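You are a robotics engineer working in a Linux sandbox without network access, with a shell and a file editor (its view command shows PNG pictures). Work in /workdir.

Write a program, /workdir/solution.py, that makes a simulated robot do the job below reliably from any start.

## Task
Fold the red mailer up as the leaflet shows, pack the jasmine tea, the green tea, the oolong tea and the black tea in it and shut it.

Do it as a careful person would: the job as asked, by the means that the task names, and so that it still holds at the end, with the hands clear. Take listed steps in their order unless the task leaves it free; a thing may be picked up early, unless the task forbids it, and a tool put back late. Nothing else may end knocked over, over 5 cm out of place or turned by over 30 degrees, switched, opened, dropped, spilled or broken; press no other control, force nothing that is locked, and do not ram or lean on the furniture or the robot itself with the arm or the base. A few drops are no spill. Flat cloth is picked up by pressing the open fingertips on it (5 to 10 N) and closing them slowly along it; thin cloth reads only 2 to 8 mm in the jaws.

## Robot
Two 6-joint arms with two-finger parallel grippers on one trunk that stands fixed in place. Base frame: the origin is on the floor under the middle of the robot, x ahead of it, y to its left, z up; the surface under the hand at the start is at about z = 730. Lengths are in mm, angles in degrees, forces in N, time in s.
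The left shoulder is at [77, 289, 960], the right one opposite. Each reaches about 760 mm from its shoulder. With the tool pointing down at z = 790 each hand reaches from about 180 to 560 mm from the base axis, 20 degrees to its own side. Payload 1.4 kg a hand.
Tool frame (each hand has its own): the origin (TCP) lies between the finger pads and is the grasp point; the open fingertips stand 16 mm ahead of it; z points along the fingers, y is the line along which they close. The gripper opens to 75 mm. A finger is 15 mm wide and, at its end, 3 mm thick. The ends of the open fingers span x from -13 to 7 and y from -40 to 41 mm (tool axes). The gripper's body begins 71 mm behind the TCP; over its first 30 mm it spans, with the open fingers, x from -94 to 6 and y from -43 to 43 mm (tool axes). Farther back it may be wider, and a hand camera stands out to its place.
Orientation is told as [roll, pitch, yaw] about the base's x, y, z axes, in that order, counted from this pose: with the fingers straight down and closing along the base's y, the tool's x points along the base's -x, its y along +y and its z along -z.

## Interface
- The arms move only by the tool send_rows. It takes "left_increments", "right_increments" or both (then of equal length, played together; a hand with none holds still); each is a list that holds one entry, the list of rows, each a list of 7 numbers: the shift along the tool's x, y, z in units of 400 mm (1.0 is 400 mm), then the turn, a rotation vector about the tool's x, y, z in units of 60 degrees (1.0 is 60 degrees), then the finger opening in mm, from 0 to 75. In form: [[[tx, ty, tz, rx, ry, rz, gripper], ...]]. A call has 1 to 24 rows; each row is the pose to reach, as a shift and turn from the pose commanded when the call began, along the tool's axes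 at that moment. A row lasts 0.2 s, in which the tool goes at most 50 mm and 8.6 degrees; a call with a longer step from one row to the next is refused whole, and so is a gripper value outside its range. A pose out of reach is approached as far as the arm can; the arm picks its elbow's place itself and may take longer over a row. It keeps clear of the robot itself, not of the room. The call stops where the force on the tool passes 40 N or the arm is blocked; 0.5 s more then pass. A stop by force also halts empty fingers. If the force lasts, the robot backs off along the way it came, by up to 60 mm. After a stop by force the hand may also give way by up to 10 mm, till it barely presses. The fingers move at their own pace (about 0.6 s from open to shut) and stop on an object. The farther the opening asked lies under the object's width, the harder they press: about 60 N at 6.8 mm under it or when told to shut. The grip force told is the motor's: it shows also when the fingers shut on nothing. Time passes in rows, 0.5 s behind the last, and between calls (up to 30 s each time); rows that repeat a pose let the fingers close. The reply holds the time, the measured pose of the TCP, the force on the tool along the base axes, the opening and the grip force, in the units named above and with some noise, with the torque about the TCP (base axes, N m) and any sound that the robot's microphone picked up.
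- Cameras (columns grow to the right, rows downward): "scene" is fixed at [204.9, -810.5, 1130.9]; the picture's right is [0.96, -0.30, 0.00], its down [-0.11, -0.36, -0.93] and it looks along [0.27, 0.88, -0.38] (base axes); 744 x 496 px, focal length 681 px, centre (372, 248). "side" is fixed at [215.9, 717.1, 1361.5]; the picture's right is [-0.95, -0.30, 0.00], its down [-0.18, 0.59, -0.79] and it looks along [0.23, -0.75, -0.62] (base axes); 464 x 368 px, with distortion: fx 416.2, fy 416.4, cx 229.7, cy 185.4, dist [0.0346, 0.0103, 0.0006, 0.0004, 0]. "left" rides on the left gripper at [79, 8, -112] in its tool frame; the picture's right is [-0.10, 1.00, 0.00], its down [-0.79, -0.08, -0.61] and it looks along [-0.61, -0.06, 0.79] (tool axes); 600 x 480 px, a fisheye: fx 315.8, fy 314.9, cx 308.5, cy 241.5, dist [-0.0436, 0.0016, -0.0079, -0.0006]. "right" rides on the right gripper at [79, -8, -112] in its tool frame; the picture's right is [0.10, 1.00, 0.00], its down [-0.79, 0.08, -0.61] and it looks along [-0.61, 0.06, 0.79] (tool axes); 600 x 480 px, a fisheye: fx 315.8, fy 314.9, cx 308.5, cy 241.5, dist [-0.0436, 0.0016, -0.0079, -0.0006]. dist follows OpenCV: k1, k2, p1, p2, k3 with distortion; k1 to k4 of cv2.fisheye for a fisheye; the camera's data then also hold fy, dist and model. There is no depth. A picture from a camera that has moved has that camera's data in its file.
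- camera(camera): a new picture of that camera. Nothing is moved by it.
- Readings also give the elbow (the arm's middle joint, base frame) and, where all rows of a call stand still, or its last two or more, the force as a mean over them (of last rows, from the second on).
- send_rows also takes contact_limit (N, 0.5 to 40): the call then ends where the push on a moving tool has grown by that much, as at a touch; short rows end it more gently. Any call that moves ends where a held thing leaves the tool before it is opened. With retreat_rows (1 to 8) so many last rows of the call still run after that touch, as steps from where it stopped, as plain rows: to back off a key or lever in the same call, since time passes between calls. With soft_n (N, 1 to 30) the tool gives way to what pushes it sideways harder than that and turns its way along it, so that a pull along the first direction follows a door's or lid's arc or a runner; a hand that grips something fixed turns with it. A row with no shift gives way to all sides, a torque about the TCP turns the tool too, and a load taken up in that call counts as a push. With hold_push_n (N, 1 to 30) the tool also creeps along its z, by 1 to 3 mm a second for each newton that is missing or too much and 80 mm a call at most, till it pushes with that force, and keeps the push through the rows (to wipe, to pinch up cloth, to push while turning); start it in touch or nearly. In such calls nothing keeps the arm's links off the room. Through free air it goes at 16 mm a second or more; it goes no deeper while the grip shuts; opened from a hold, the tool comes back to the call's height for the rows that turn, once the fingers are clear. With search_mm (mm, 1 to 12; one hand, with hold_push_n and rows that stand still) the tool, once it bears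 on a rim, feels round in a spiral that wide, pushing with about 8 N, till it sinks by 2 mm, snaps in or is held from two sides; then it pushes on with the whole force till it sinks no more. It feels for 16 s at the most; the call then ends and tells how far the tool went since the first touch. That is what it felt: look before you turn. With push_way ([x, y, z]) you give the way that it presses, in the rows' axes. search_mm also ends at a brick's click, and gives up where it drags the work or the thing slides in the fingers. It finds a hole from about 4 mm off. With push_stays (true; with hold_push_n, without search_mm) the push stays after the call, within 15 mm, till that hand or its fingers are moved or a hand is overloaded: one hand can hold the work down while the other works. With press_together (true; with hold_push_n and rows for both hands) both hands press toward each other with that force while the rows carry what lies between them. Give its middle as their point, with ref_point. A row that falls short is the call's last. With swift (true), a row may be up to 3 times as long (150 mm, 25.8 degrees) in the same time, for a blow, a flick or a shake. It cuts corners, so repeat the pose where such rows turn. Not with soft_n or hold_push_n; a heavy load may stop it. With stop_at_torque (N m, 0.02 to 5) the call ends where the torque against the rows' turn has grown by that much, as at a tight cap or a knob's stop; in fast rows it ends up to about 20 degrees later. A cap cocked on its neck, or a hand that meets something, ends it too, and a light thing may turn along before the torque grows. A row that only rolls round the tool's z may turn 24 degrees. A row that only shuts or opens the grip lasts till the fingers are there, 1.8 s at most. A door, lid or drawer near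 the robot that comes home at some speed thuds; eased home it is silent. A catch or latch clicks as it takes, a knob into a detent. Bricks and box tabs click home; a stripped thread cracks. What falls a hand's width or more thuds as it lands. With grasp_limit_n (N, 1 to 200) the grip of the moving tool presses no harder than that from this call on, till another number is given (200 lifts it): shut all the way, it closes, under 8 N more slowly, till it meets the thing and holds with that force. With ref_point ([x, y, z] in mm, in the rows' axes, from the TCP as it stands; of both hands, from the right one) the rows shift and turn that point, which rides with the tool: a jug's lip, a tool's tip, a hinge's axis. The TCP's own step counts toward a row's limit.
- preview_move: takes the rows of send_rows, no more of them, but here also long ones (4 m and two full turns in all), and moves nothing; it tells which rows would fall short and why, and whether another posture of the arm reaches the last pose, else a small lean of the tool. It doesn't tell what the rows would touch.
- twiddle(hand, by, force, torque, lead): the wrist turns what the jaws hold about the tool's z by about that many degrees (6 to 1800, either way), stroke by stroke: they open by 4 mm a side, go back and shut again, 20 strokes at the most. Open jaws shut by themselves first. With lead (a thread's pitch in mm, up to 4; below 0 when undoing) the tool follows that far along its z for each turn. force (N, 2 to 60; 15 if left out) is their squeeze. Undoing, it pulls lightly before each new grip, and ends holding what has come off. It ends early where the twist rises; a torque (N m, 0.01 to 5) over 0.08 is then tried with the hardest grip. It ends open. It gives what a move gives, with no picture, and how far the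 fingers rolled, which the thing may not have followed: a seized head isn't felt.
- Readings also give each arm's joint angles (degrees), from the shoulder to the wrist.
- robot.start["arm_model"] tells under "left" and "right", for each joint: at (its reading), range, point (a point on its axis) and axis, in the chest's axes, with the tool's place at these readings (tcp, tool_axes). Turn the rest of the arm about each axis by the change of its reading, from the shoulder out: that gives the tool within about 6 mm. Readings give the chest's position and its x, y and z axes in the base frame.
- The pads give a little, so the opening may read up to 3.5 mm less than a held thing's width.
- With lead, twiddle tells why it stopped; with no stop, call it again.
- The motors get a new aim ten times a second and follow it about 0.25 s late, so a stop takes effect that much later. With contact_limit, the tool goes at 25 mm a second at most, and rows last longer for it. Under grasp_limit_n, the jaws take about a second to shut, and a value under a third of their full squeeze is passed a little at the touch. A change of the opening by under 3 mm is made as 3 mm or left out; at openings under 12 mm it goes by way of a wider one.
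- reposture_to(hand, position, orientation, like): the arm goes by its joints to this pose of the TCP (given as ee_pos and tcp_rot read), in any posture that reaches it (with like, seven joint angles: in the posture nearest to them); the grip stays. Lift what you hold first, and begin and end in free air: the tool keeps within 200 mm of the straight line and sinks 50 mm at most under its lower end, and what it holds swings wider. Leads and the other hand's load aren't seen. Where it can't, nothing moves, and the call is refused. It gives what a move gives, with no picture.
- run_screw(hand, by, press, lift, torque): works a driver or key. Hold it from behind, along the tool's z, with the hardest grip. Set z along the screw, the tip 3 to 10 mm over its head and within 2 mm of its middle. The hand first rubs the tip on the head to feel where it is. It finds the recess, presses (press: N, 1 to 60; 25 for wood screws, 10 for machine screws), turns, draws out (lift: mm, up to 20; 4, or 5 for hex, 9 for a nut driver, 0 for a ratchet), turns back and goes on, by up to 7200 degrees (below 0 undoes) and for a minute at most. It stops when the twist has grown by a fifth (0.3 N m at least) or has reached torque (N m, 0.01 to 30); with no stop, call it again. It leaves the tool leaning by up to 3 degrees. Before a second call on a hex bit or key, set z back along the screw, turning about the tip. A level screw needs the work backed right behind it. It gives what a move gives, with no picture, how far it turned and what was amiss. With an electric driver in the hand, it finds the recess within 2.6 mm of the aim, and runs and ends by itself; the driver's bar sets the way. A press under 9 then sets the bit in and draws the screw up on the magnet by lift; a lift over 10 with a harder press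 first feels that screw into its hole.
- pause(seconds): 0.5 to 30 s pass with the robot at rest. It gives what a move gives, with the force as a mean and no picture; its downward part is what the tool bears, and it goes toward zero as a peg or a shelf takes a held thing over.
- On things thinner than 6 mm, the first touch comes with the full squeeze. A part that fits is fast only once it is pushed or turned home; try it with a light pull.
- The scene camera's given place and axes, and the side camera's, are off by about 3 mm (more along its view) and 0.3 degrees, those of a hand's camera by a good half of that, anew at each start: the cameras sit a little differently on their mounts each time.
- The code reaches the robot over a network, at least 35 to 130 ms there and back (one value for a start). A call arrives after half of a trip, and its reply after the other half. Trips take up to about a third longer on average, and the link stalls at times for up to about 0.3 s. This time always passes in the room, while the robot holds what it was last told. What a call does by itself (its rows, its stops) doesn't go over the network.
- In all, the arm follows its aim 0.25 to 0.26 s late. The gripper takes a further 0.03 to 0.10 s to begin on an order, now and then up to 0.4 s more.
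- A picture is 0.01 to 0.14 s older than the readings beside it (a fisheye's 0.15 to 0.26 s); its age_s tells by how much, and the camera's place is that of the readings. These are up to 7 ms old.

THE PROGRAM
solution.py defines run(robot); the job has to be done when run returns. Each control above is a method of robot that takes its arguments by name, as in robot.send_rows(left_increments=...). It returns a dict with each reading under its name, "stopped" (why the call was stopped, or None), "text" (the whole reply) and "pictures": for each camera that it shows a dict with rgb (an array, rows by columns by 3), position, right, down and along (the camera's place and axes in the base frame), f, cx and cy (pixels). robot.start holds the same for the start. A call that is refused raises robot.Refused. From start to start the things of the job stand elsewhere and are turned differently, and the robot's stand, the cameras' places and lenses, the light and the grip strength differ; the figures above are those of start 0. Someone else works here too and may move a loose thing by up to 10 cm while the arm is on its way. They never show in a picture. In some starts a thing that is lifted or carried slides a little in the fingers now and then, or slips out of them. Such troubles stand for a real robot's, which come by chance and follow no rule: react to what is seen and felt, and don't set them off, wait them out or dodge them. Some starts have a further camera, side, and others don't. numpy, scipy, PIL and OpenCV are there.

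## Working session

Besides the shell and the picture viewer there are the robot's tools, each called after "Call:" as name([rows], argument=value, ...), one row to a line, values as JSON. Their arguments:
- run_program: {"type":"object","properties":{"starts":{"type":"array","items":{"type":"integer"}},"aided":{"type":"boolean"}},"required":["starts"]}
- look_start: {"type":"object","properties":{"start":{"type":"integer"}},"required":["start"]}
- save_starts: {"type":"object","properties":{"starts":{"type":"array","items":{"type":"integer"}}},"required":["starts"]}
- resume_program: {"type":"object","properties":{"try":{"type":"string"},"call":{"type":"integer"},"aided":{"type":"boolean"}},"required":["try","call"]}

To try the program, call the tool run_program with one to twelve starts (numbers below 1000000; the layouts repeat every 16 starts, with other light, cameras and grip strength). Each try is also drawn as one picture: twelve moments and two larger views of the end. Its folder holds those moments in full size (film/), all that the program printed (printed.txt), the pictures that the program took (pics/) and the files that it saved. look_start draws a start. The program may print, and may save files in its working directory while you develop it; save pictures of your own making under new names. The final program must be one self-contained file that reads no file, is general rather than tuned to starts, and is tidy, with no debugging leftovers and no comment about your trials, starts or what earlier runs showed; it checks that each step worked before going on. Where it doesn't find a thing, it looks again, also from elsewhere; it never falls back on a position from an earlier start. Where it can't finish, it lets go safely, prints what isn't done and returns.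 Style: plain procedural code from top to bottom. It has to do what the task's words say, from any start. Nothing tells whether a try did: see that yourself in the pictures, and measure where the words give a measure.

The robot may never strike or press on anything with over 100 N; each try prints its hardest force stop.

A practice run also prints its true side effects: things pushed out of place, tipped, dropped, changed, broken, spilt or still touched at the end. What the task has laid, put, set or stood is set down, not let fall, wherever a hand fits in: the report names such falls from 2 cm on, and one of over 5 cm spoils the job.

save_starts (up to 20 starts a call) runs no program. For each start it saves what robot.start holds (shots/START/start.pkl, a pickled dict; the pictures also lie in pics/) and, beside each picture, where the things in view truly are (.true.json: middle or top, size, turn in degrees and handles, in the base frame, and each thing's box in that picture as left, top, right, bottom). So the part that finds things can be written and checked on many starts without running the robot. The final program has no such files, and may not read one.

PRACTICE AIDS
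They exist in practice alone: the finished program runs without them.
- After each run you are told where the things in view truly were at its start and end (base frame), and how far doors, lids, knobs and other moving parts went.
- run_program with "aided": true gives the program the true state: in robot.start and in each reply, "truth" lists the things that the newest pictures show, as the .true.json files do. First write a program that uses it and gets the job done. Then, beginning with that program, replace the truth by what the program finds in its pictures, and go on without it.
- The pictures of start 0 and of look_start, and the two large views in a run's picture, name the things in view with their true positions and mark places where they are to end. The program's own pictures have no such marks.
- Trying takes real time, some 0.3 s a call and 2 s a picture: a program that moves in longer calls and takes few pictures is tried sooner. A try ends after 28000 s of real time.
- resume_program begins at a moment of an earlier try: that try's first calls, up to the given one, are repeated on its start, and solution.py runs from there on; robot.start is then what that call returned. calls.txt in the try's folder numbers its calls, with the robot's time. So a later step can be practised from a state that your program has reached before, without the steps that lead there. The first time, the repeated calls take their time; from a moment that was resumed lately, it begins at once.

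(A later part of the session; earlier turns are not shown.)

View /workdir/tmp/leaf.png

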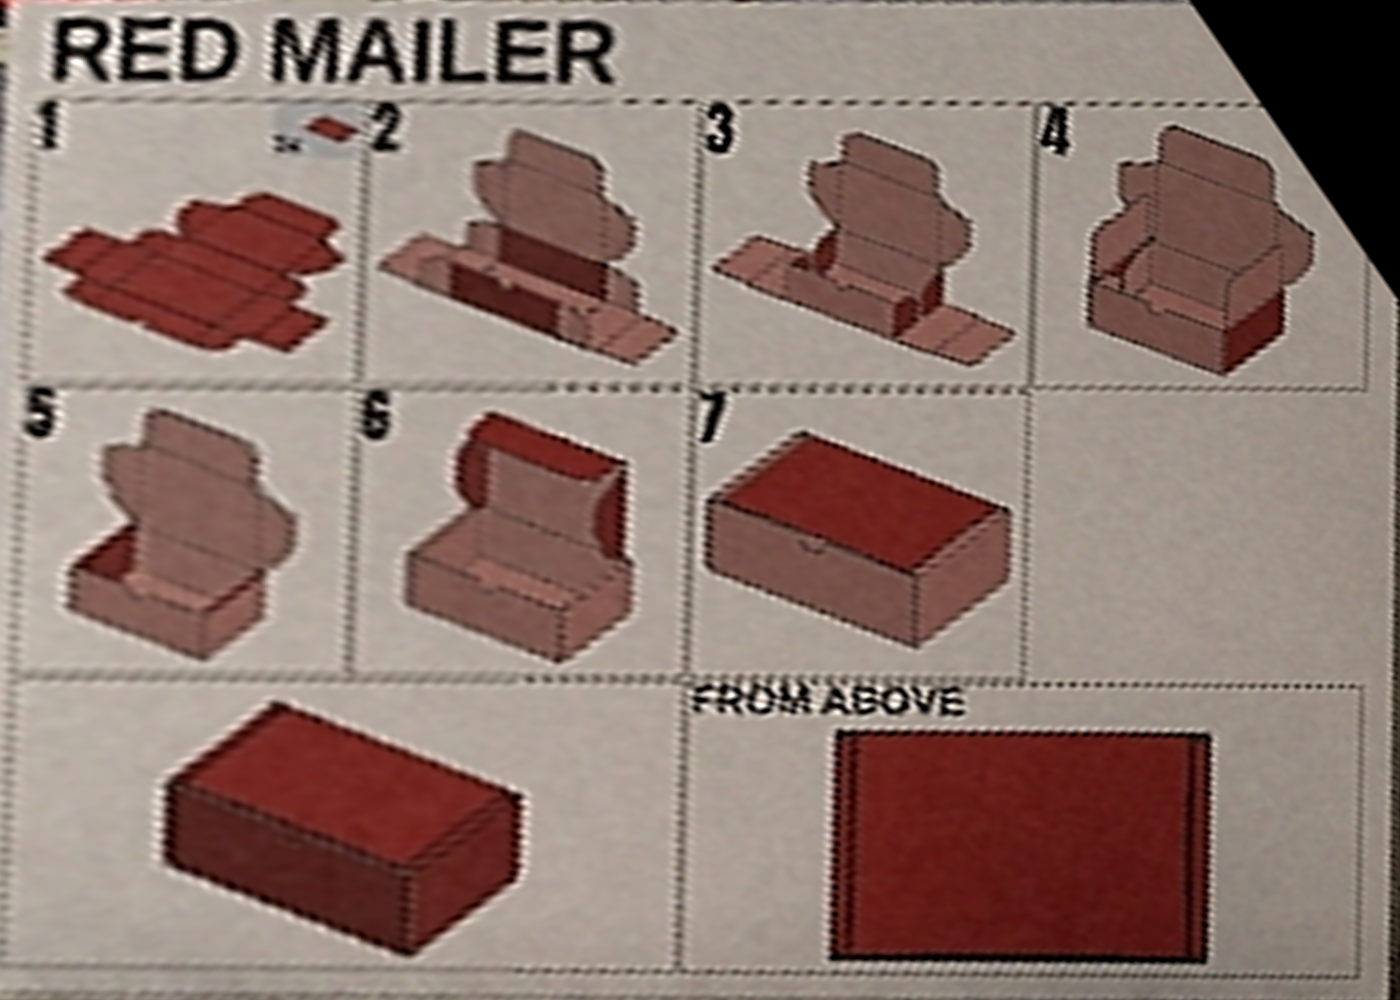

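View /workdir/tmp/all0.png

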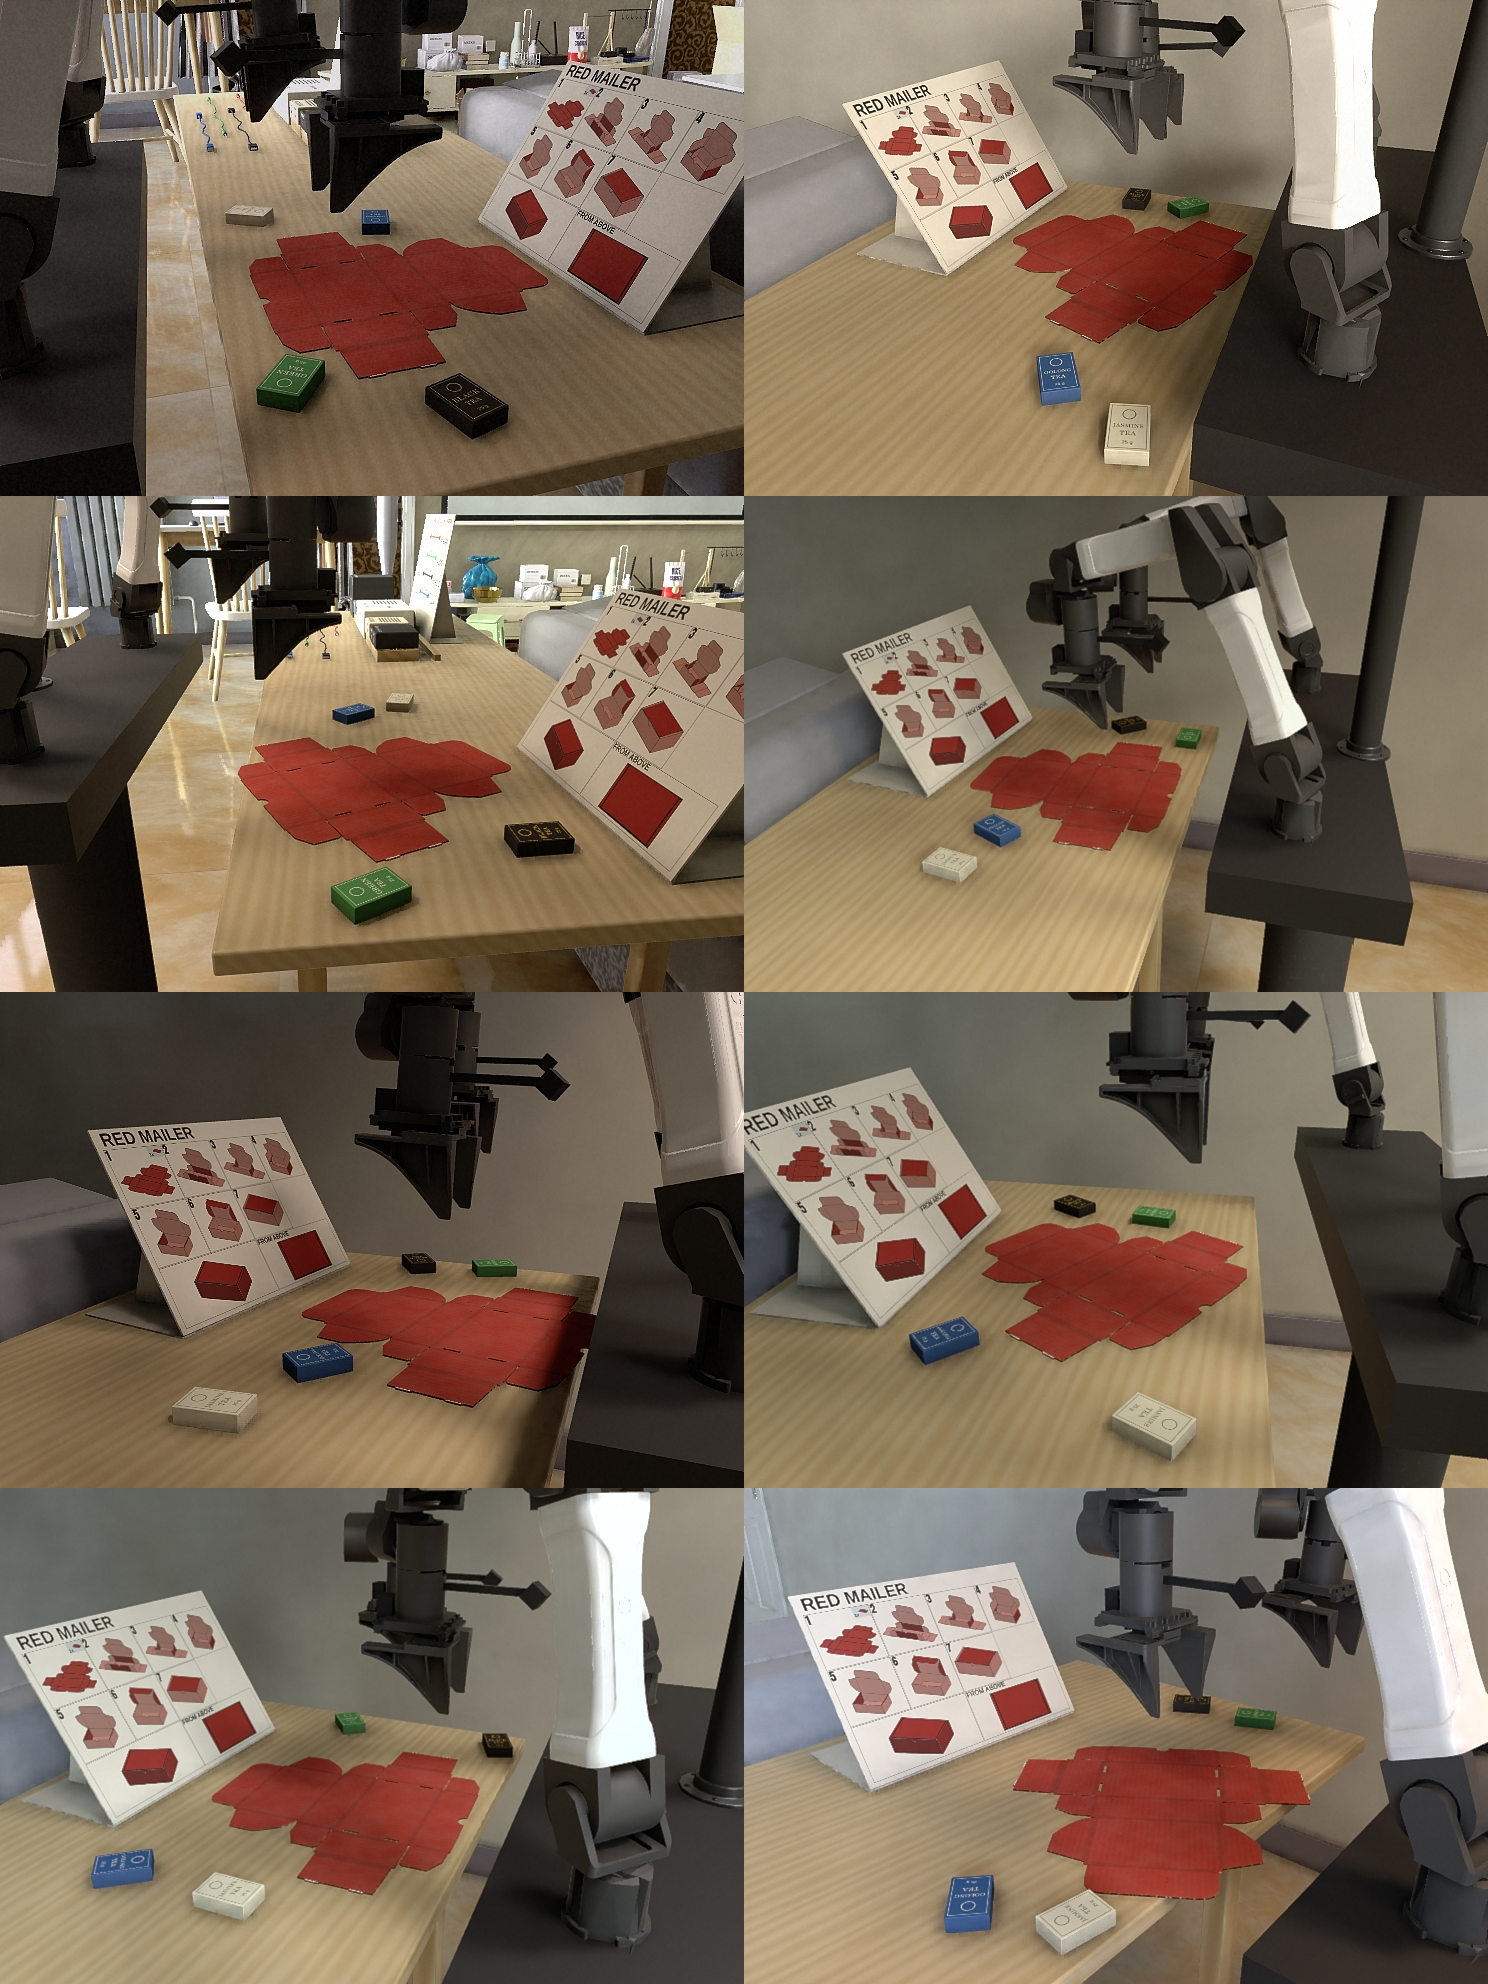

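View /workdir/tmp/all1.png

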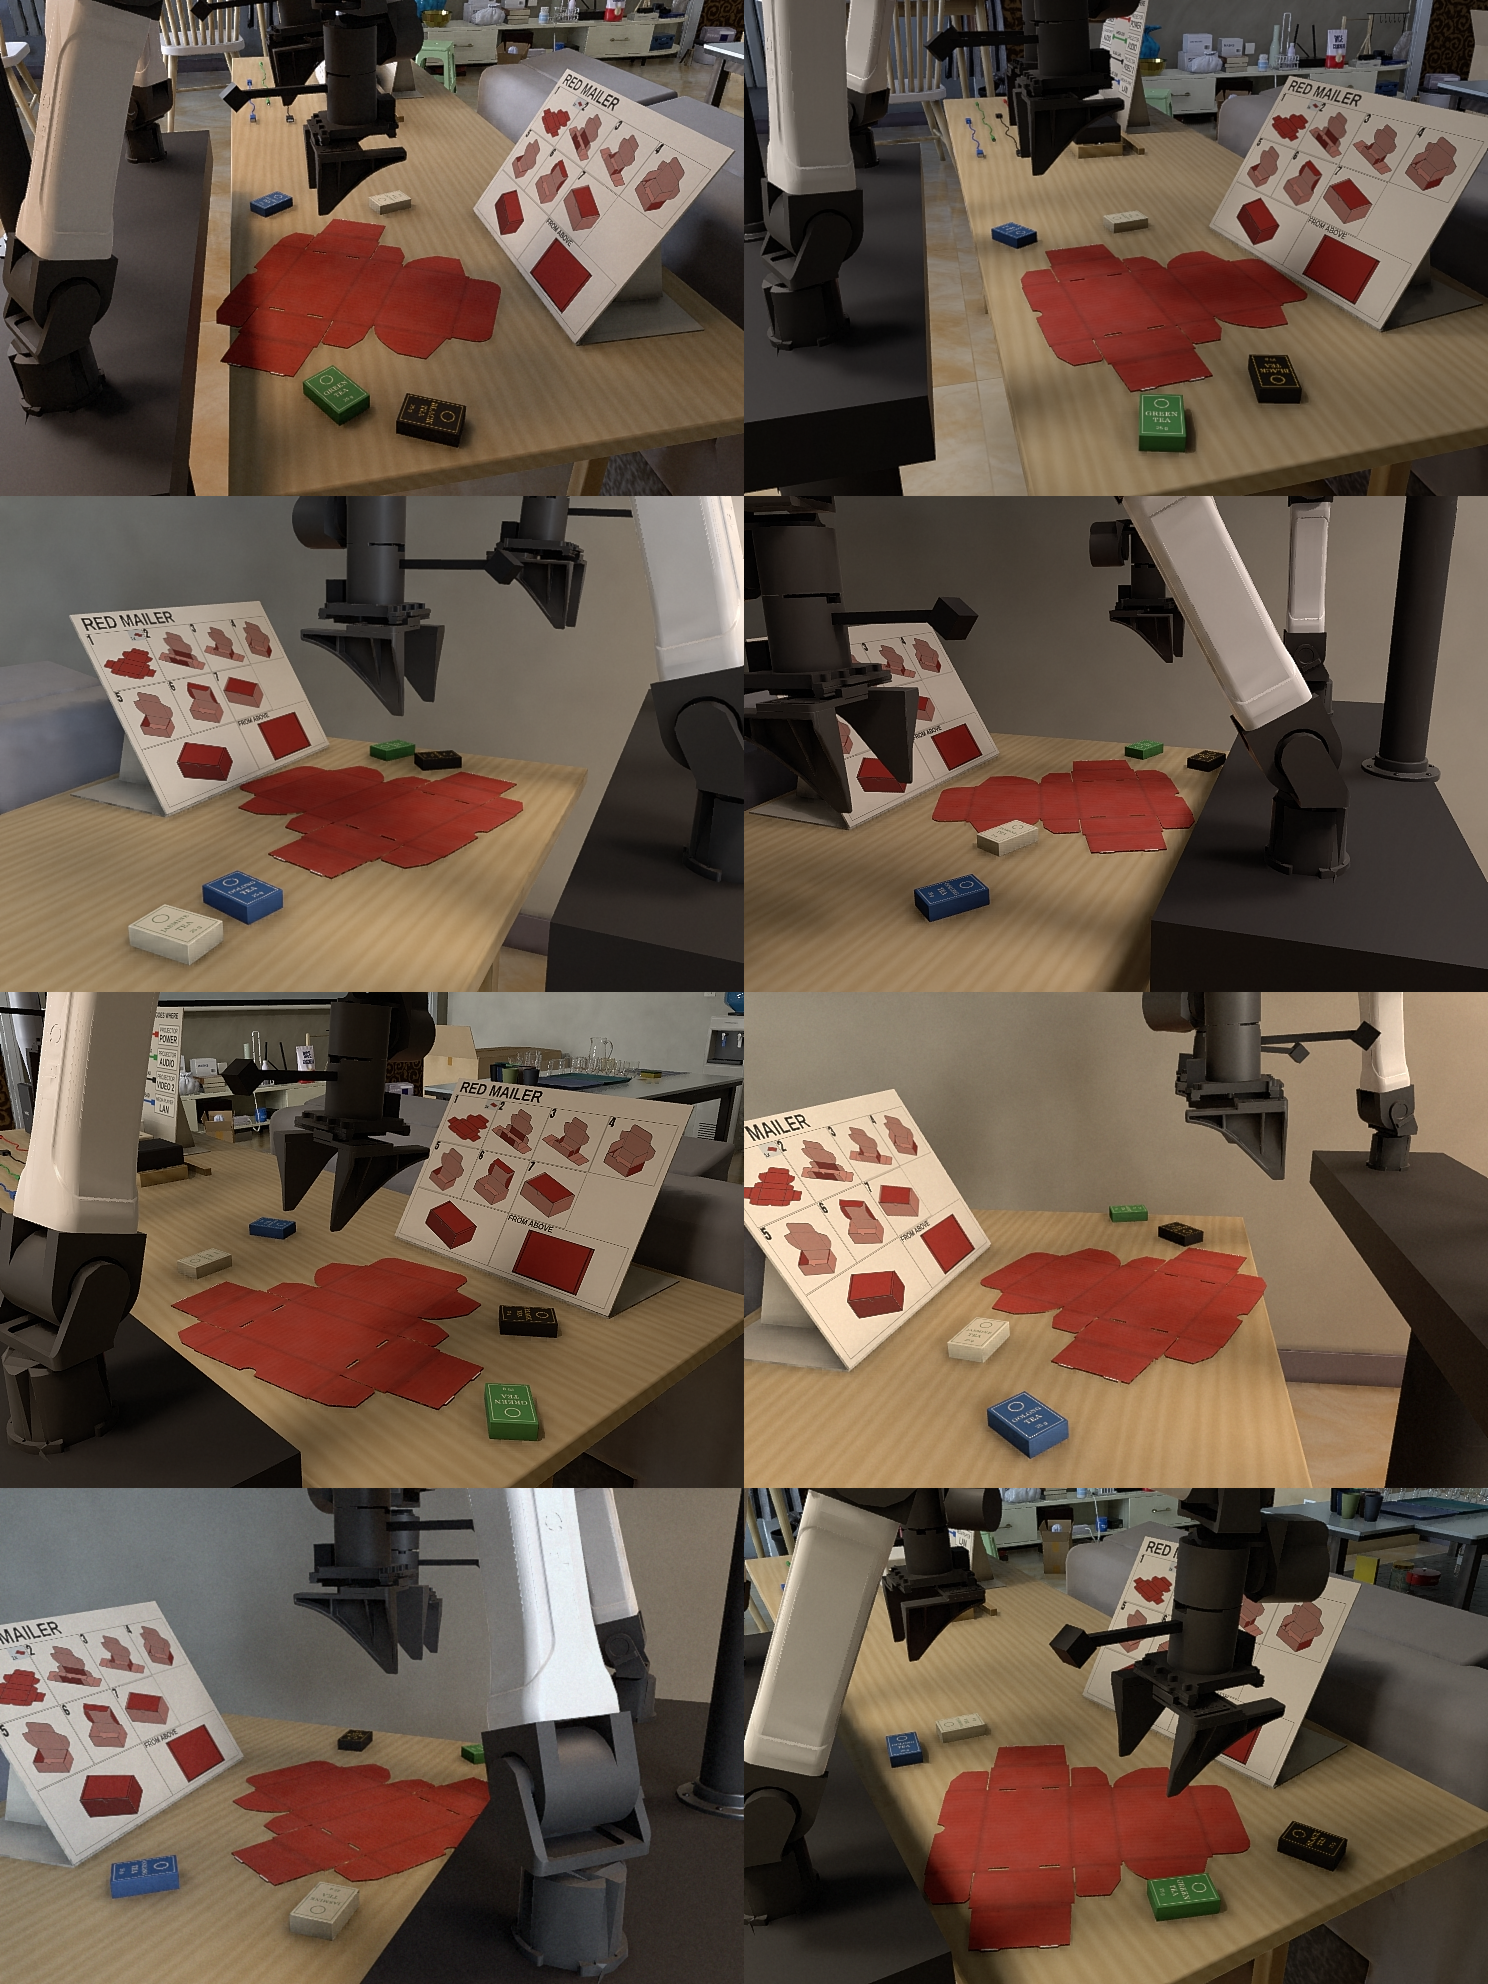

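```bash
cd /workdir; cat > tmp/b.py <<'E'
import json, numpy as np, collections, pickle
acc=collections.defaultdict(list)
for i in range(16):
    seen={}
    for c in ['scene','left','right','side']:
        t=json.load(open(f'shots/{i}/pics/000_{c}.true.json'))
        for th in t['things']: seen[th['name']]=th
    m=seen['red mailer']
    ax=seen['red mailer front wall']['axis']
    a=np.arctan2(ax[1],ax[0])-np.pi/2
    a=np.radians(m['yaw']+90)
    R=np.array([[np.cos(a),np.sin(a),0],[-np.sin(a),np.cos(a),0],[0,0,1]])
    for n,t in seen.items():
        if 'pivot' in t:
            acc[n].append(np.r_[R@(np.array(t['centre'])-m['centre']),R@(np.array(t['pivot'])-m['centre']),R@(np.array(t.get('handles',[m['centre']])[0])-m['centre'])])
    s=pickle.load(open(f'shots/{i}/start.pkl','rb'))
    print(i,s['left_ee_pos'],s['right_ee_pos'],s['chest position'],s['pictures']['scene']['position'],s['pictures']['scene']['f'],s['pictures']['scene']['rgb'].shape, list(s['pictures']))
np.set_printoptions(precision=1,suppress=True)
for n,v in acc.items(): print(n,len(v),np.mean(v,0))
E
python3 tmp/b.py; cat shots/7/pics/000_left.true.json
```

```text
0 [316.5, 104.3, 968.5] [346.4, -188.0, 939.3] [0.3, -0.3, 960.0] [ 204.9 -810.5 1130.9] 681.4 (496, 744, 3) ['scene', 'right', 'left', 'side']
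{"time_s": 0.0, "things": [{"name": "red mailer", "centre": [512.0, 68.0, 731.0], "size": [184.0, 112.0, 2.0], "yaw": 35.0, "tilt": 0, "foot_top_z": [730.0, 732.0], "box": [135, 149, 288, 290]}, {"name": "jasmine tea", "centre": [379.0, 385.0, 740.0], "size": [46.0, 70.0, 20.0], "yaw": -9.0, "tilt": 0, "foot_top_z": [730.0, 750.0], "box": [427, 80, 507, 139]}, {"name": "red mailer inside", "top": [510.0, 71.0, 732.0], "size": [142.0, 86.0], "yaw": 35.0}, {"name": "green tea", "centre": [518.0, -226.0, 740.0], "size": [46.0, 70.0, 20.0], "yaw": -66.0, "tilt": 0, "foot_top_z": [730.0, 750.0], "box": [43, 230, 82, 277]}, {"name": "oolong tea", "centre": [485.0, 439.0, 740.0], "size": [46.0, 70.0, 20.0], "yaw": 48.0, "tilt": 0, "foot_top_z": [730.0, 750.0], "box": [461, 155, 524, 224]}, {"name": "black tea", "centre": [648.0, -211.0, 740.0], "size": [46.0, 70.0, 20.0], "yaw": 121.0, "tilt": 0, "foot_top_z": [730.0, 750.0], "box": [79, 287, 121, 328]}, {"name": "red mailer lid", "centre": [414.0, 207.0, 731.0], "moves": "turns", "axis": [0.82, 0.58, 0.0], "pivot": [446.0, 162.0, 731.0], "now": -0.0, "shut_open": [90.0, 0.0], "box": [211, 57, 393, 221]}, {"name": "red mailer left inner wall", "centre": [361.0, -39.0, 731.0], "handles": [[344.0, -51.0, 731.0]], "moves": "turns", "axis": [-0.58, 0.82, 0.0], "pivot": [384.0, -22.0, 731.0], "now": 0.0, "shut_open": [90.0, 0.0], "box": [72, 87, 146, 186]}, {"name": "red mailer tuck flap", "centre": [368.0, 272.0, 731.0], "handles": [[358.0, 287.0, 731.0]], "moves": "turns", "axis": [0.82, 0.58, 0.0], "pivot": [383.0, 251.0, 731.0], "now": -0.0, "shut_open": [90.0, 0.0], "box": [293, 33, 421, 166]}, {"name": "red mailer left wall top", "centre": [387.0, -21.0, 731.0], "moves": "turns", "axis": [-0.58, 0.82, 0.0], "pivot": [389.0, -19.0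, 731.0], "now": -0.0, "shut_open": [90.0, 0.0], "box": [101, 121, 142, 185]}, {"name": "red mailer left lid wing", "centre": [329.0, 148.0, 731.0], "handles": [[306.0, 145.0, 731.0]], "moves": "turns", "axis": [-0.58, 0.82, 0.0], "pivot": [348.0, 158.0, 731.0], "now": 0.0, "shut_open": [90.0, 0.0], "box": [204, 34, 288, 124]}, {"name": "red mailer back wall", "centre": [463.0, 138.0, 731.0], "moves": "turns", "axis": [0.82, 0.58, 0.0], "pivot": [480.0, 114.0, 731.0], "now": -0.0, "shut_open": [90.0, 0.0], "box": [176, 116, 321, 250]}, {"name": "red mailer left outer wall", "centre": [413.0, -2.0, 731.0], "moves": "turns", "axis": [-0.58, 0.82, 0.0], "pivot": [437.0, 15.0, 731.0], "now": -0.0, "shut_open": [90.0, 0.0], "box": [101, 116, 182, 215]}, {"name": "red mailer right lid wing", "centre": [499.0, 267.0, 731.0], "handles": [[509.0, 289.0, 731.0]], "moves": "turns", "axis": [0.58, -0.82, 0.0], "pivot": [482.0, 253.0, 731.0], "now": 0.0, "shut_open": [90.0, 0.0], "box": [318, 168, 395, 228]}, {"name": "red mailer left back ear", "centre": [371.0, 71.0, 731.0], "handles": [[357.0, 56.0, 731.0]], "moves": "turns", "axis": [-0.58, 0.82, 0.0], "pivot": [390.0, 87.0, 731.0], "now": 0.0, "shut_open": [90.0, 0.0], "box": [148, 96, 213, 158]}, {"name": "red mailer left front ear", "centre": [467.0, -67.0, 731.0], "handles": [[449.0, -75.0, 731.0]], "moves": "turns", "axis": [-0.58, 0.82, 0.0], "pivot": [489.0, -54.0, 731.0], "now": -0.0, "shut_open": [90.0, 0.0], "box": [97, 190, 135, 237]}]}Traceback (most recent call last):
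  File "/workdir/tmp/b.py", line 9, in <module>
    ax=seen['red mailer front wall']['axis']
       ~~~~^^^^^^^^^^^^^^^^^^^^^^^^^
KeyError: 'red mailer front wall'
```

Call:
look_start(start=7)

```text
clock: 0.0
left_ee_pos: [384.9, 209.5, 940.5]
left_tcp_rot: [0.5, -0.2, -0.6]
left_wrist_force: [1.4, -0.7, 0.6]
left_ft_torque: [0.02, -0.04, 0.01]
left_finger_gap: 74.9
left_gripper_force: 0.0
left_joint angles: [14.1, 24.2, 0.0, 84.1, 71.6, 90.5, 13.5]
left_elbow: [184.1, 268.8, 1200.8]
right_ee_pos: [323.3, -78.9, 940.5]
right_tcp_rot: [0.1, -0.2, 0.9]
right_wrist_force: [-0.4, 0.1, -0.3]
right_ft_torque: [-0.01, -0.01, 0.0]
right_finger_gap: 74.9
right_gripper_force: 0.0
right_joint angles: [35.9, 23.8, 0.0, 84.7, 71.3, 90.0, 34.9]
right_elbow: [162.0, -225.9, 1201.9]
chest position: [0.0, -0.1, 960.0]
chest axes: [[1.0, 0.0, 0.0], [0.0, 1.0, 0.0], [0.0, 0.0, 1.0]]
pictures: runs/002_start7/pics/000_scene.png, runs/002_start7/pics/000_right.png, runs/002_start7/pics/000_left.png, runs/002_start7/pics/000_side.png
```

```bash
cd /workdir; sed -i '/ax=seen/d;/a=np.arctan2(ax/d' tmp/b.py; python3 tmp/b.py; ls runs runs/*
```

```text
0 [316.5, 104.3, 968.5] [346.4, -188.0, 939.3] [0.3, -0.3, 960.0] [ 204.9 -810.5 1130.9] 681.4 (496, 744, 3) ['scene', 'right', 'left', 'side']
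1 [303.1, 144.0, 1009.4] [363.1, -152.9, 940.0] [-0.1, -0.1, 960.0] [  89.1  793.6 1204.6] 589.3 (496, 744, 3) ['scene', 'right', 'left', 'side']
2 [268.4, 38.2, 993.3] [331.3, -214.7, 939.0] [0.0, -0.1, 960.2] [ 380.9 -978.2 1107.5] 621.8 (496, 744, 3) ['scene', 'right', 'left', 'side']
3 [368.3, 137.4, 940.2] [361.2, -154.6, 940.1] [-0.2, -0.1, 960.2] [  84.9 1156.2 1355.8] 681.4 (496, 744, 3) ['scene', 'right', 'left', 'side']
4 [315.4, 118.1, 938.8] [366.2, -214.2, 966.1] [0.1, 0.1, 959.9] [ 135.2  798.  1057.8] 681.4 (496, 744, 3) ['scene', 'right', 'left', 'side']
5 [334.9, 212.3, 986.8] [358.2, -481.1, 942.0] [-0.0, 0.1, 959.8] [ 307.3  851.2 1149.6] 602.1 (496, 744, 3) ['scene', 'right', 'left', 'side']
6 [266.7, 70.1, 962.7] [363.2, -150.7, 939.9] [-0.2, 0.1, 959.9] [  65.5  784.3 1200.8] 647.6 (496, 744, 3) ['scene', 'right', 'left', 'side']
7 [384.9, 209.5, 940.5] [323.3, -78.9, 940.5] [0.0, -0.1, 960.0] [  -3.6  756.9 1182.1] 643.2 (496, 744, 3) ['scene', 'right', 'left', 'side']
8 [301.3, 138.3, 1008.8] [320.9, -88.3, 940.0] [0.2, 0.1, 960.0] [ 249.  -748.1 1233.1] 594.8 (496, 744, 3) ['scene', 'right', 'left', 'side']
9 [314.5, 104.8, 960.9] [293.1, -160.4, 977.2] [-0.0, 0.0, 959.9] [ 186.9 -901.9 1165.2] 671.0 (496, 744, 3) ['scene', 'right', 'left', 'side']
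10 [348.8, 184.7, 939.3] [254.9, -88.4, 1001.9] [0.0, 0.1, 960.0] [ 102.7  808.8 1062.4] 681.4 (496, 744, 3) ['scene', 'right', 'left', 'side']
11 [390.0, 420.1, 936.8] [288.9, -268.1, 959.1] [-0.1, -0.0, 960.0] [  67.6  853.7 1098.9] 681.4 (496, 744, 3) ['scene', 'right', 'left', 'side']
12 [284.7, 424.5, 986.2] [330.1, -214.9, 939.7] [0.0, 0.1, 960.1] [ -44.8 -738.6 1135.7] 681.4 (496, 744, 3) ['scene', 'right', 'left', 'side']
13 [310.5, 115.8, 963.1] [339.7, -193.1, 940.0] [0.0, -0.0, 960.0] [ 408.   833.  1116.2] 641.0 (496, 744, 3) ['scene', 'right', 'left', 'side']
14 [268.6, 36.6, 988.3] [359.8, -294.0, 939.2] [-0.1, 0.2, 960.1] [  23.9  692.5 1106.6] 681.4 (496, 744, 3) ['scene', 'right', 'left', 'side']
15 [272.2, 35.2, 941.0] [370.9, -390.6, 939.0] [-0.0, 0.1, 960.0] [  71.5 -824.6 1239.6] 681.4 (496, 744, 3) ['scene', 'right', 'left', 'side']
red mailer right inner wall 14 [   0.3 -185.3    0.     0.2 -156.5    0.     0.2 -206.3    0. ]
red mailer right front ear 12 [ -84.1 -113.9    0.   -86.   -89.1    0.   -80.1 -133.4    0. ]
red mailer right wall top 15 [   0.2 -153.6    0.     0.3 -150.6    0.     0.     0.     0. ]
red mailer right outer wall 15 [   0.2 -121.6    0.     0.1  -92.1    0.     0.     0.     0. ]
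red mailer left front ear 16 [-84.1 113.9   0.  -86.1  89.1   0.  -80.3 133.2   0. ]
red mailer left outer wall 14 [ -0.1 121.4   0.   -0.2  92.1   0.    0.    0.    0. ]
red mailer front wall 12 [-85.3   0.    0.  -56.3  -0.1   0.    0.    0.    0. ]
red mailer left wall top 14 [ -0.2 153.6   0.   -0.2 150.5   0.    0.    0.    0. ]
red mailer left inner wall 9 [ -0.4 185.1   0.   -0.2 156.1   0.   -0.5 206.1   0. ]
red mailer right back ear 11 [  84.2 -113.9    0.    86.3  -89.2    0.    80.2 -133.3    0. ]
red mailer right lid wing 7 [ 171.1 -103.6    0.   168.9  -81.9    0.   182.9 -123.9    0. ]
red mailer back wall 9 [85.4  0.   0.  56.1 -0.1  0.   0.   0.   0. ]
red mailer lid 4 [169.8   0.1   0.  115.   -0.1   0.    0.    0.    0. ]
red mailer left back ear 6 [ 84.2 113.7   0.   86.   89.3   0.   80.1 133.4   0. ]
red mailer tuck flap 1 [249.7   0.9   0.  223.9   0.7   0.  267.7   0.5   0. ]
red mailer left lid wing 1 [170.5 104.    0.  167.8  82.7   0.  181.2 124.6   0. ]
runs:
002_start7

runs/002_start7:
pics
```

```bash
cd /workdir
cat > lib0.py <<'E'
import numpy as np, pickle, time
from scipy.spatial.transform import Rotation as Rot
R0=np.diag([-1.,1,-1])
def rpy(r,p,y): return Rot.from_euler('xyz',[r,p,y],degrees=True).as_matrix()@R0
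def T(p,R):
    M=np.eye(4); M[:3,:3]=R; M[:3,3]=p; return M
def pose(rep,h): return T(rep[h+'_ee_pos'],rpy(*rep[h+'_tcp_rot']))
class S: pass
s=S()
def init(robot):
    s.robot=robot; s.rep=robot.start; s.log=[]
    s.cmd={h:pose(s.rep,h) for h in('left','right')}
    s.gap={h:s.rep[h+'_finger_gap'] for h in('left','right')}
    s.gap={h:min(75,max(0,g)) for h,g in s.gap.items()}
def interp(A,B,t):
    r=Rot.from_matrix(A[:3,:3].T@B[:3,:3]).as_rotvec()
    return T(A[:3,3]+(B[:3,3]-A[:3,3])*t,A[:3,:3]@Rot.from_rotvec(r*t).as_matrix())
def dist(A,B):
    return np.linalg.norm(A[:3,3]-B[:3,3]),np.degrees(Rot.from_matrix(A[:3,:3].T@B[:3,:3]).magnitude())
def send(paths,gaps=None,**kw):
    args={}
    for h,P in paths.items():
        rows=[]
        for i,M in enumerate(P):
            D=np.linalg.inv(s.cmd[h])@M
            g=gaps[h][i] if gaps and h in gaps else s.gap[h]
            rows.append([*map(float,D[:3,3]/400),*map(float,Rot.from_matrix(D[:3,:3]).as_rotvec(degrees=True)/60),float(g)])
        args[h+'_increments']=[rows]
    s.rep=s.robot.send_rows(**args,**kw)
    for h,P in paths.items():
        s.cmd[h]=P[-1].copy()
        if gaps and h in gaps: s.gap[h]=gaps[h][-1]
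    s.log.append(({h:s.cmd[h].copy() for h in s.cmd},{k:v for k,v in s.rep.items() if k!='pictures'}))
    return s.rep
def move(left=None,right=None,step=40,gl=None,gr=None,**kw):
    tg={h:M for h,M in(('left',left),('right',right)) if M is not None}
    for h,g in(('left',gl),('right',gr)):
        if g is not None:
            s.gap[h]=g
            tg.setdefault(h,s.cmd[h])
    n=max(max(1,int(np.ceil(max(dist(s.cmd[h],M)[0]/step,dist(s.cmd[h],M)[1]/8)))) for h,M in tg.items())
    P={h:[interp(s.cmd[h],M,(i+1)/n) for i in range(n)] for h,M in tg.items()}
    for i in range(0,n,24):
        send({h:p[i:i+24] for h,p in P.items()},**kw)
        if s.rep['stopped']: break
    return s.rep
def show(tag,hs=('left','right')):
    r=s.rep
    for h in hs:
        M=pose(r,h); e=M[:3,3]-s.cmd[h][:3,3]
        er=Rot.from_matrix(M[:3,:3]@s.cmd[h][:3,:3].T).as_rotvec(degrees=True)
        print(tag,h,'t',r['clock'],'pos',r[h+'_ee_pos'],'err',e.round(1),er.round(1),'F',r[h+'_wrist_force'],'gap',r[h+'_finger_gap'],r['stopped'] or '')
def dump(): pickle.dump(s.log,open('log.pkl','wb'))
E
cat > solution.py <<'E'
import sys,os; sys.path.insert(0,'/workdir')
from lib0 import *
def run(robot):
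    print(os.getcwd())
    init(robot)
    r=move(left=T([330,330,960],rpy(0,0,0)),right=T([400,-20,980],rpy(0,0,0)))
    print(r['text']); print(r.keys()); print(list(r['pictures']))
    show('a')
    r=robot.camera(camera='right'); print(r['text']); print(r.keys()); print(r.get('truth'))
    robot.camera(camera='scene')
    move(right=T([470,-20,900],rpy(0,0,0)));show('b')
    robot.camera(camera='right')
    move(right=T([400,-20,830],rpy(0,0,0)));show('c')
    robot.camera(camera='right')
    move(right=T([300,-330,790],rpy(0,0,0)),gr=0);show('d')
    robot.camera(camera='right')
    robot.camera(camera='scene')
    move(right=T([330,-330,760],rpy(0,0,0)),gr=0);show('d')
    for z in (752,750,748,746,744,742,740,737,734,730):
        move(right=T([330,-330,z],rpy(0,0,0)));show(z,['right'])
    robot.camera(camera='right')
    robot.camera(camera='scene')
    move(right=T([330,-330,770],rpy(0,0,0)));show('up',['right'])
    r=move(right=T([330,-330,720],rpy(0,0,0)),step=4,contact_limit=4);show('touch',['right']); print(r['text'])
    dump()
E
```

```text
(no output)
```

Call:
run_program(starts=[0], aided=true)

```text
start 0: the program ran to its end; ended at 18 s after 25 calls; force stops 0; side effects: none; picture: runs/003_start0/film.png
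truly, at the start (base frame, mm): red mailer middle [413.0, -2.0, 731.0], turned -88.0 degrees; jasmine tea middle [325.0, 313.0, 740.0], turned -120.0 degrees; red mailer inside top [417.0, -2.0, 732.0], turned -88.0 degrees; green tea middle [300.0, -216.0, 740.0], turned 145.0 degrees; oolong tea middle [523.0, 220.0, 740.0], turned 164.0 degrees; black tea middle [454.0, -304.0, 740.0], turned 18.0 degrees; red mailer right inner wall middle [420.0, -187.0, 731.0], turned to 0.0 degrees (shut 90.0, open 0.0); red mailer right front ear middle [333.0, -119.0, 731.0], turned to -0.0 degrees (shut 90.0, open 0.0); red mailer right wall top middle [419.0, -155.0, 731.0], turned to 0.0 degrees (shut 90.0, open 0.0); red mailer right outer wall middle [418.0, -123.0, 731.0], turned to -0.0 degrees (shut 90.0, open 0.0); red mailer left front ear middle [325.0, 109.0, 731.0], turned to -0.0 degrees (shut 90.0, open 0.0); red mailer left outer wall middle [408.0, 119.0, 731.0], turned to -0.0 degrees (shut 90.0, open 0.0); red mailer front wall middle [328.0, -5.0, 731.0], turned to 0.0 degrees (shut 90.0, open 0.0); red mailer left wall top middle [407.0, 151.0, 731.0], turned to 0.0 degrees (shut 90.0, open 0.0); red mailer left inner wall middle [406.0, 183.0, 731.0], turned to 0.0 degrees (shut 90.0, open 0.0); red mailer right back ear middle [501.0, -113.0, 731.0], turned to 0.0 degrees (shut 90.0, open 0.0)
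truly, at the end (base frame, mm): red mailer middle [413.0, -2.0, 731.0], turned -88.0 degrees; jasmine tea middle [325.0, 313.0, 740.0], turned -120.0 degrees; red mailer inside top [417.0, -2.0, 732.0], turned -88.0 degrees; green tea middle [300.0, -216.0, 740.0], turned 145.0 degrees; oolong tea middle [523.0, 220.0, 740.0], turned 164.0 degrees; black tea middle [454.0, -304.0, 740.0], turned 18.0 degrees; red mailer right inner wall middle [420.0, -187.0, 731.0], turned to 0.0 degrees (shut 90.0, open 0.0); red mailer right wall top middle [419.0, -155.0, 731.0], turned to 0.0 degrees (shut 90.0, open 0.0); red mailer right front ear middle [333.0, -119.0, 731.0], turned to -0.0 degrees (shut 90.0, open 0.0); red mailer left inner wall middle [406.0, 183.0, 731.0], turned to 0.0 degrees (shut 90.0, open 0.0); red mailer right outer wall middle [418.0, -123.0, 731.0], turned to -0.0 degrees (shut 90.0, open 0.0); red mailer left wall top middle [407.0, 151.0, 731.0], turned to 0.0 degrees (shut 90.0, open 0.0); red mailer left front ear middle [325.0, 109.0, 731.0], turned to -0.0 degrees (shut 90.0, open 0.0); red mailer left outer wall middle [408.0, 119.0, 731.0], turned to -0.0 degrees (shut 90.0, open 0.0); red mailer right back ear middle [501.0, -113.0, 731.0], turned to 0.0 degrees (shut 90.0, open 0.0); red mailer left back ear middle [493.0, 115.0, 731.0], turned to 0.0 degrees (shut 90.0, open 0.0)
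truly, parts that move: red mailer right inner wall turns from 90 (shut) to 0 (open) degrees: 0 at the start, 0 to 0 on the way, 0 at the end; red mailer right front ear turns from 90 (shut) to 0 (open) degrees: -0 at the start, -0 to -0 on the way, -0 at the end; red mailer right wall top turns from 90 (shut) to 0 (open) degrees: 0 at the start, 0 to 0 on the way, 0 at the end; red mailer right outer wall turns from 90 (shut) to 0 (open) degrees: -0 at the start, -0 to -0 on the way, -0 at the end; red mailer left front ear turns from 90 (shut) to 0 (open) degrees: -0 at the start, -0 to -0 on the way, -0 at the end; red mailer left outer wall turns from 90 (shut) to 0 (open) degrees: -0 at the start, -0 to -0 on the way, -0 at the end; red mailer front wall turns from 90 (shut) to 0 (open) degrees: 0 at the start, 0 to 0 on the way, 0 at the end; red mailer left wall top turns from 90 (shut) to 0 (open) degrees: 0 at the start, 0 to 0 on the way, 0 at the end
4  -9.5] [ 0.   0.9 -0.2] F [-4.4, -0.3, 1.3] gap 0.0 
752 right t 8.4 pos [310.8, -369.5, 745.0] err [-19.2 -39.5  -7. ] [ 0.   0.8 -0.1] F [-4.9, -1.2, 5.2] gap 0.0 
750 right t 9.1 pos [310.8, -369.5, 744.8] err [-19.2 -39.5  -5.2] [ 0.   0.9 -0.1] F [-5.6, -0.7, 5.9] gap 0.0 
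748 right t 9.9 pos [310.8, -369.5, 744.7] err [-19.2 -39.5  -3.3] [ 0.   1.  -0.1] F [-5.3, -1.0, 7.6] gap 0.0 
746 right t 10.7 pos [310.8, -369.6, 744.6] err [-19.2 -39.6  -1.4] [ 0.   1.1 -0.1] F [-4.9, -0.3, 9.4] gap 0.0 
744 right t 11.4 pos [310.9, -369.3, 744.3] err [-19.1 -39.3   0.3] [ 0.   1.1 -0.1] F [-5.0, -0.1, 11.8] gap 0.0 
742 right t 12.2 pos [310.9, -369.3, 744.2] err [-19.1 -39.3   2.2] [ 0.   1.1 -0.1] F [-5.0, -0.5, 13.7] gap 0.0 
740 right t 12.9 pos [310.9, -369.3, 744.1] err [-19.1 -39.3   4.1] [ 0.   1.2 -0.1] F [-5.9, 0.0, 14.3] gap 0.0 
737 right t 13.7 pos [310.9, -369.4, 743.9] err [-19.1 -39.4   6.9] [ 0.   1.4 -0.1] F [-5.2, -0.5, 16.8] gap 0.0 
734 right t 14.5 pos [311.0, -369.4, 743.8] err [-19.  -39.4   9.8] [ 0.1  1.6 -0.1] F [-4.8, -0.6, 19.5] gap 0.0 
730 right t 15.2 pos [311.0, -369.5, 743.5] err [-19.  -39.5  13.5] [ 0.1  1.8 -0.1] F [-5.0, -0.3, 23.8] gap 0.0 
up right t 16.1 pos [313.7, -369.7, 749.6] err [-16.3 -39.7 -20.4] [0.  1.2 0. ] F [3.1, -1.7, -4.4] gap 0.0 
touch right t 18.1 pos [319.6, -372.0, 745.6] err [-10.4 -42.   25.6] [-0.5 -0.2 -0.1] F [-0.4, -0.1, 1.6] gap 0.0 stopped in row 7 (right hand): the force on the tool changed by as much as was asked; the commanded pose now lies on the row's line, as far along as the tool got
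clock: 18.1
left_ee_pos: [326.9, 291.3, 958.0]
left_tcp_rot: [0.1, 1.3, 0.4]
left_wrist_force: [-0.7, -0.5, 0.2]
left_ft_torque: [0.02, 0.02, -0.02]
left_finger_gap: 75.0
left_gripper_force: 0.1
left_joint angles: [1.6, 9.8, 0.0, 99.1, 72.3, 90.1, 2.0]
left_elbow: [125.1, 298.0, 1220.1]
right_ee_pos: [319.6, -372.0, 745.6]
right_tcp_rot: [-0.5, -0.2, -0.1]
right_wrist_force: [-0.4, -0.1, 1.6]
right_ft_torque: [-0.05, -0.03, 0.0]
right_finger_gap: 0.0
right_gripper_force: 45.5
right_joint angles: [-13.1, 31.2, 0.0, 124.9, 23.5, 90.4, -13.0]
right_elbow: [212.9, -335.9, 1186.2]
right joints allow a turn about the tool's z of: [140.0, -110.0]
chest position: [0.3, -0.2, 960.0]
chest axes: [[1.0, 0.0, 0.0], [0.0, 1.0, -0.0001], [0.0, 0.0001, 1.0]]
stopped in row 7 (right hand): the force on the tool changed by as much as was asked; the commanded pose now lies on the row's line, as far along as the tool got
```

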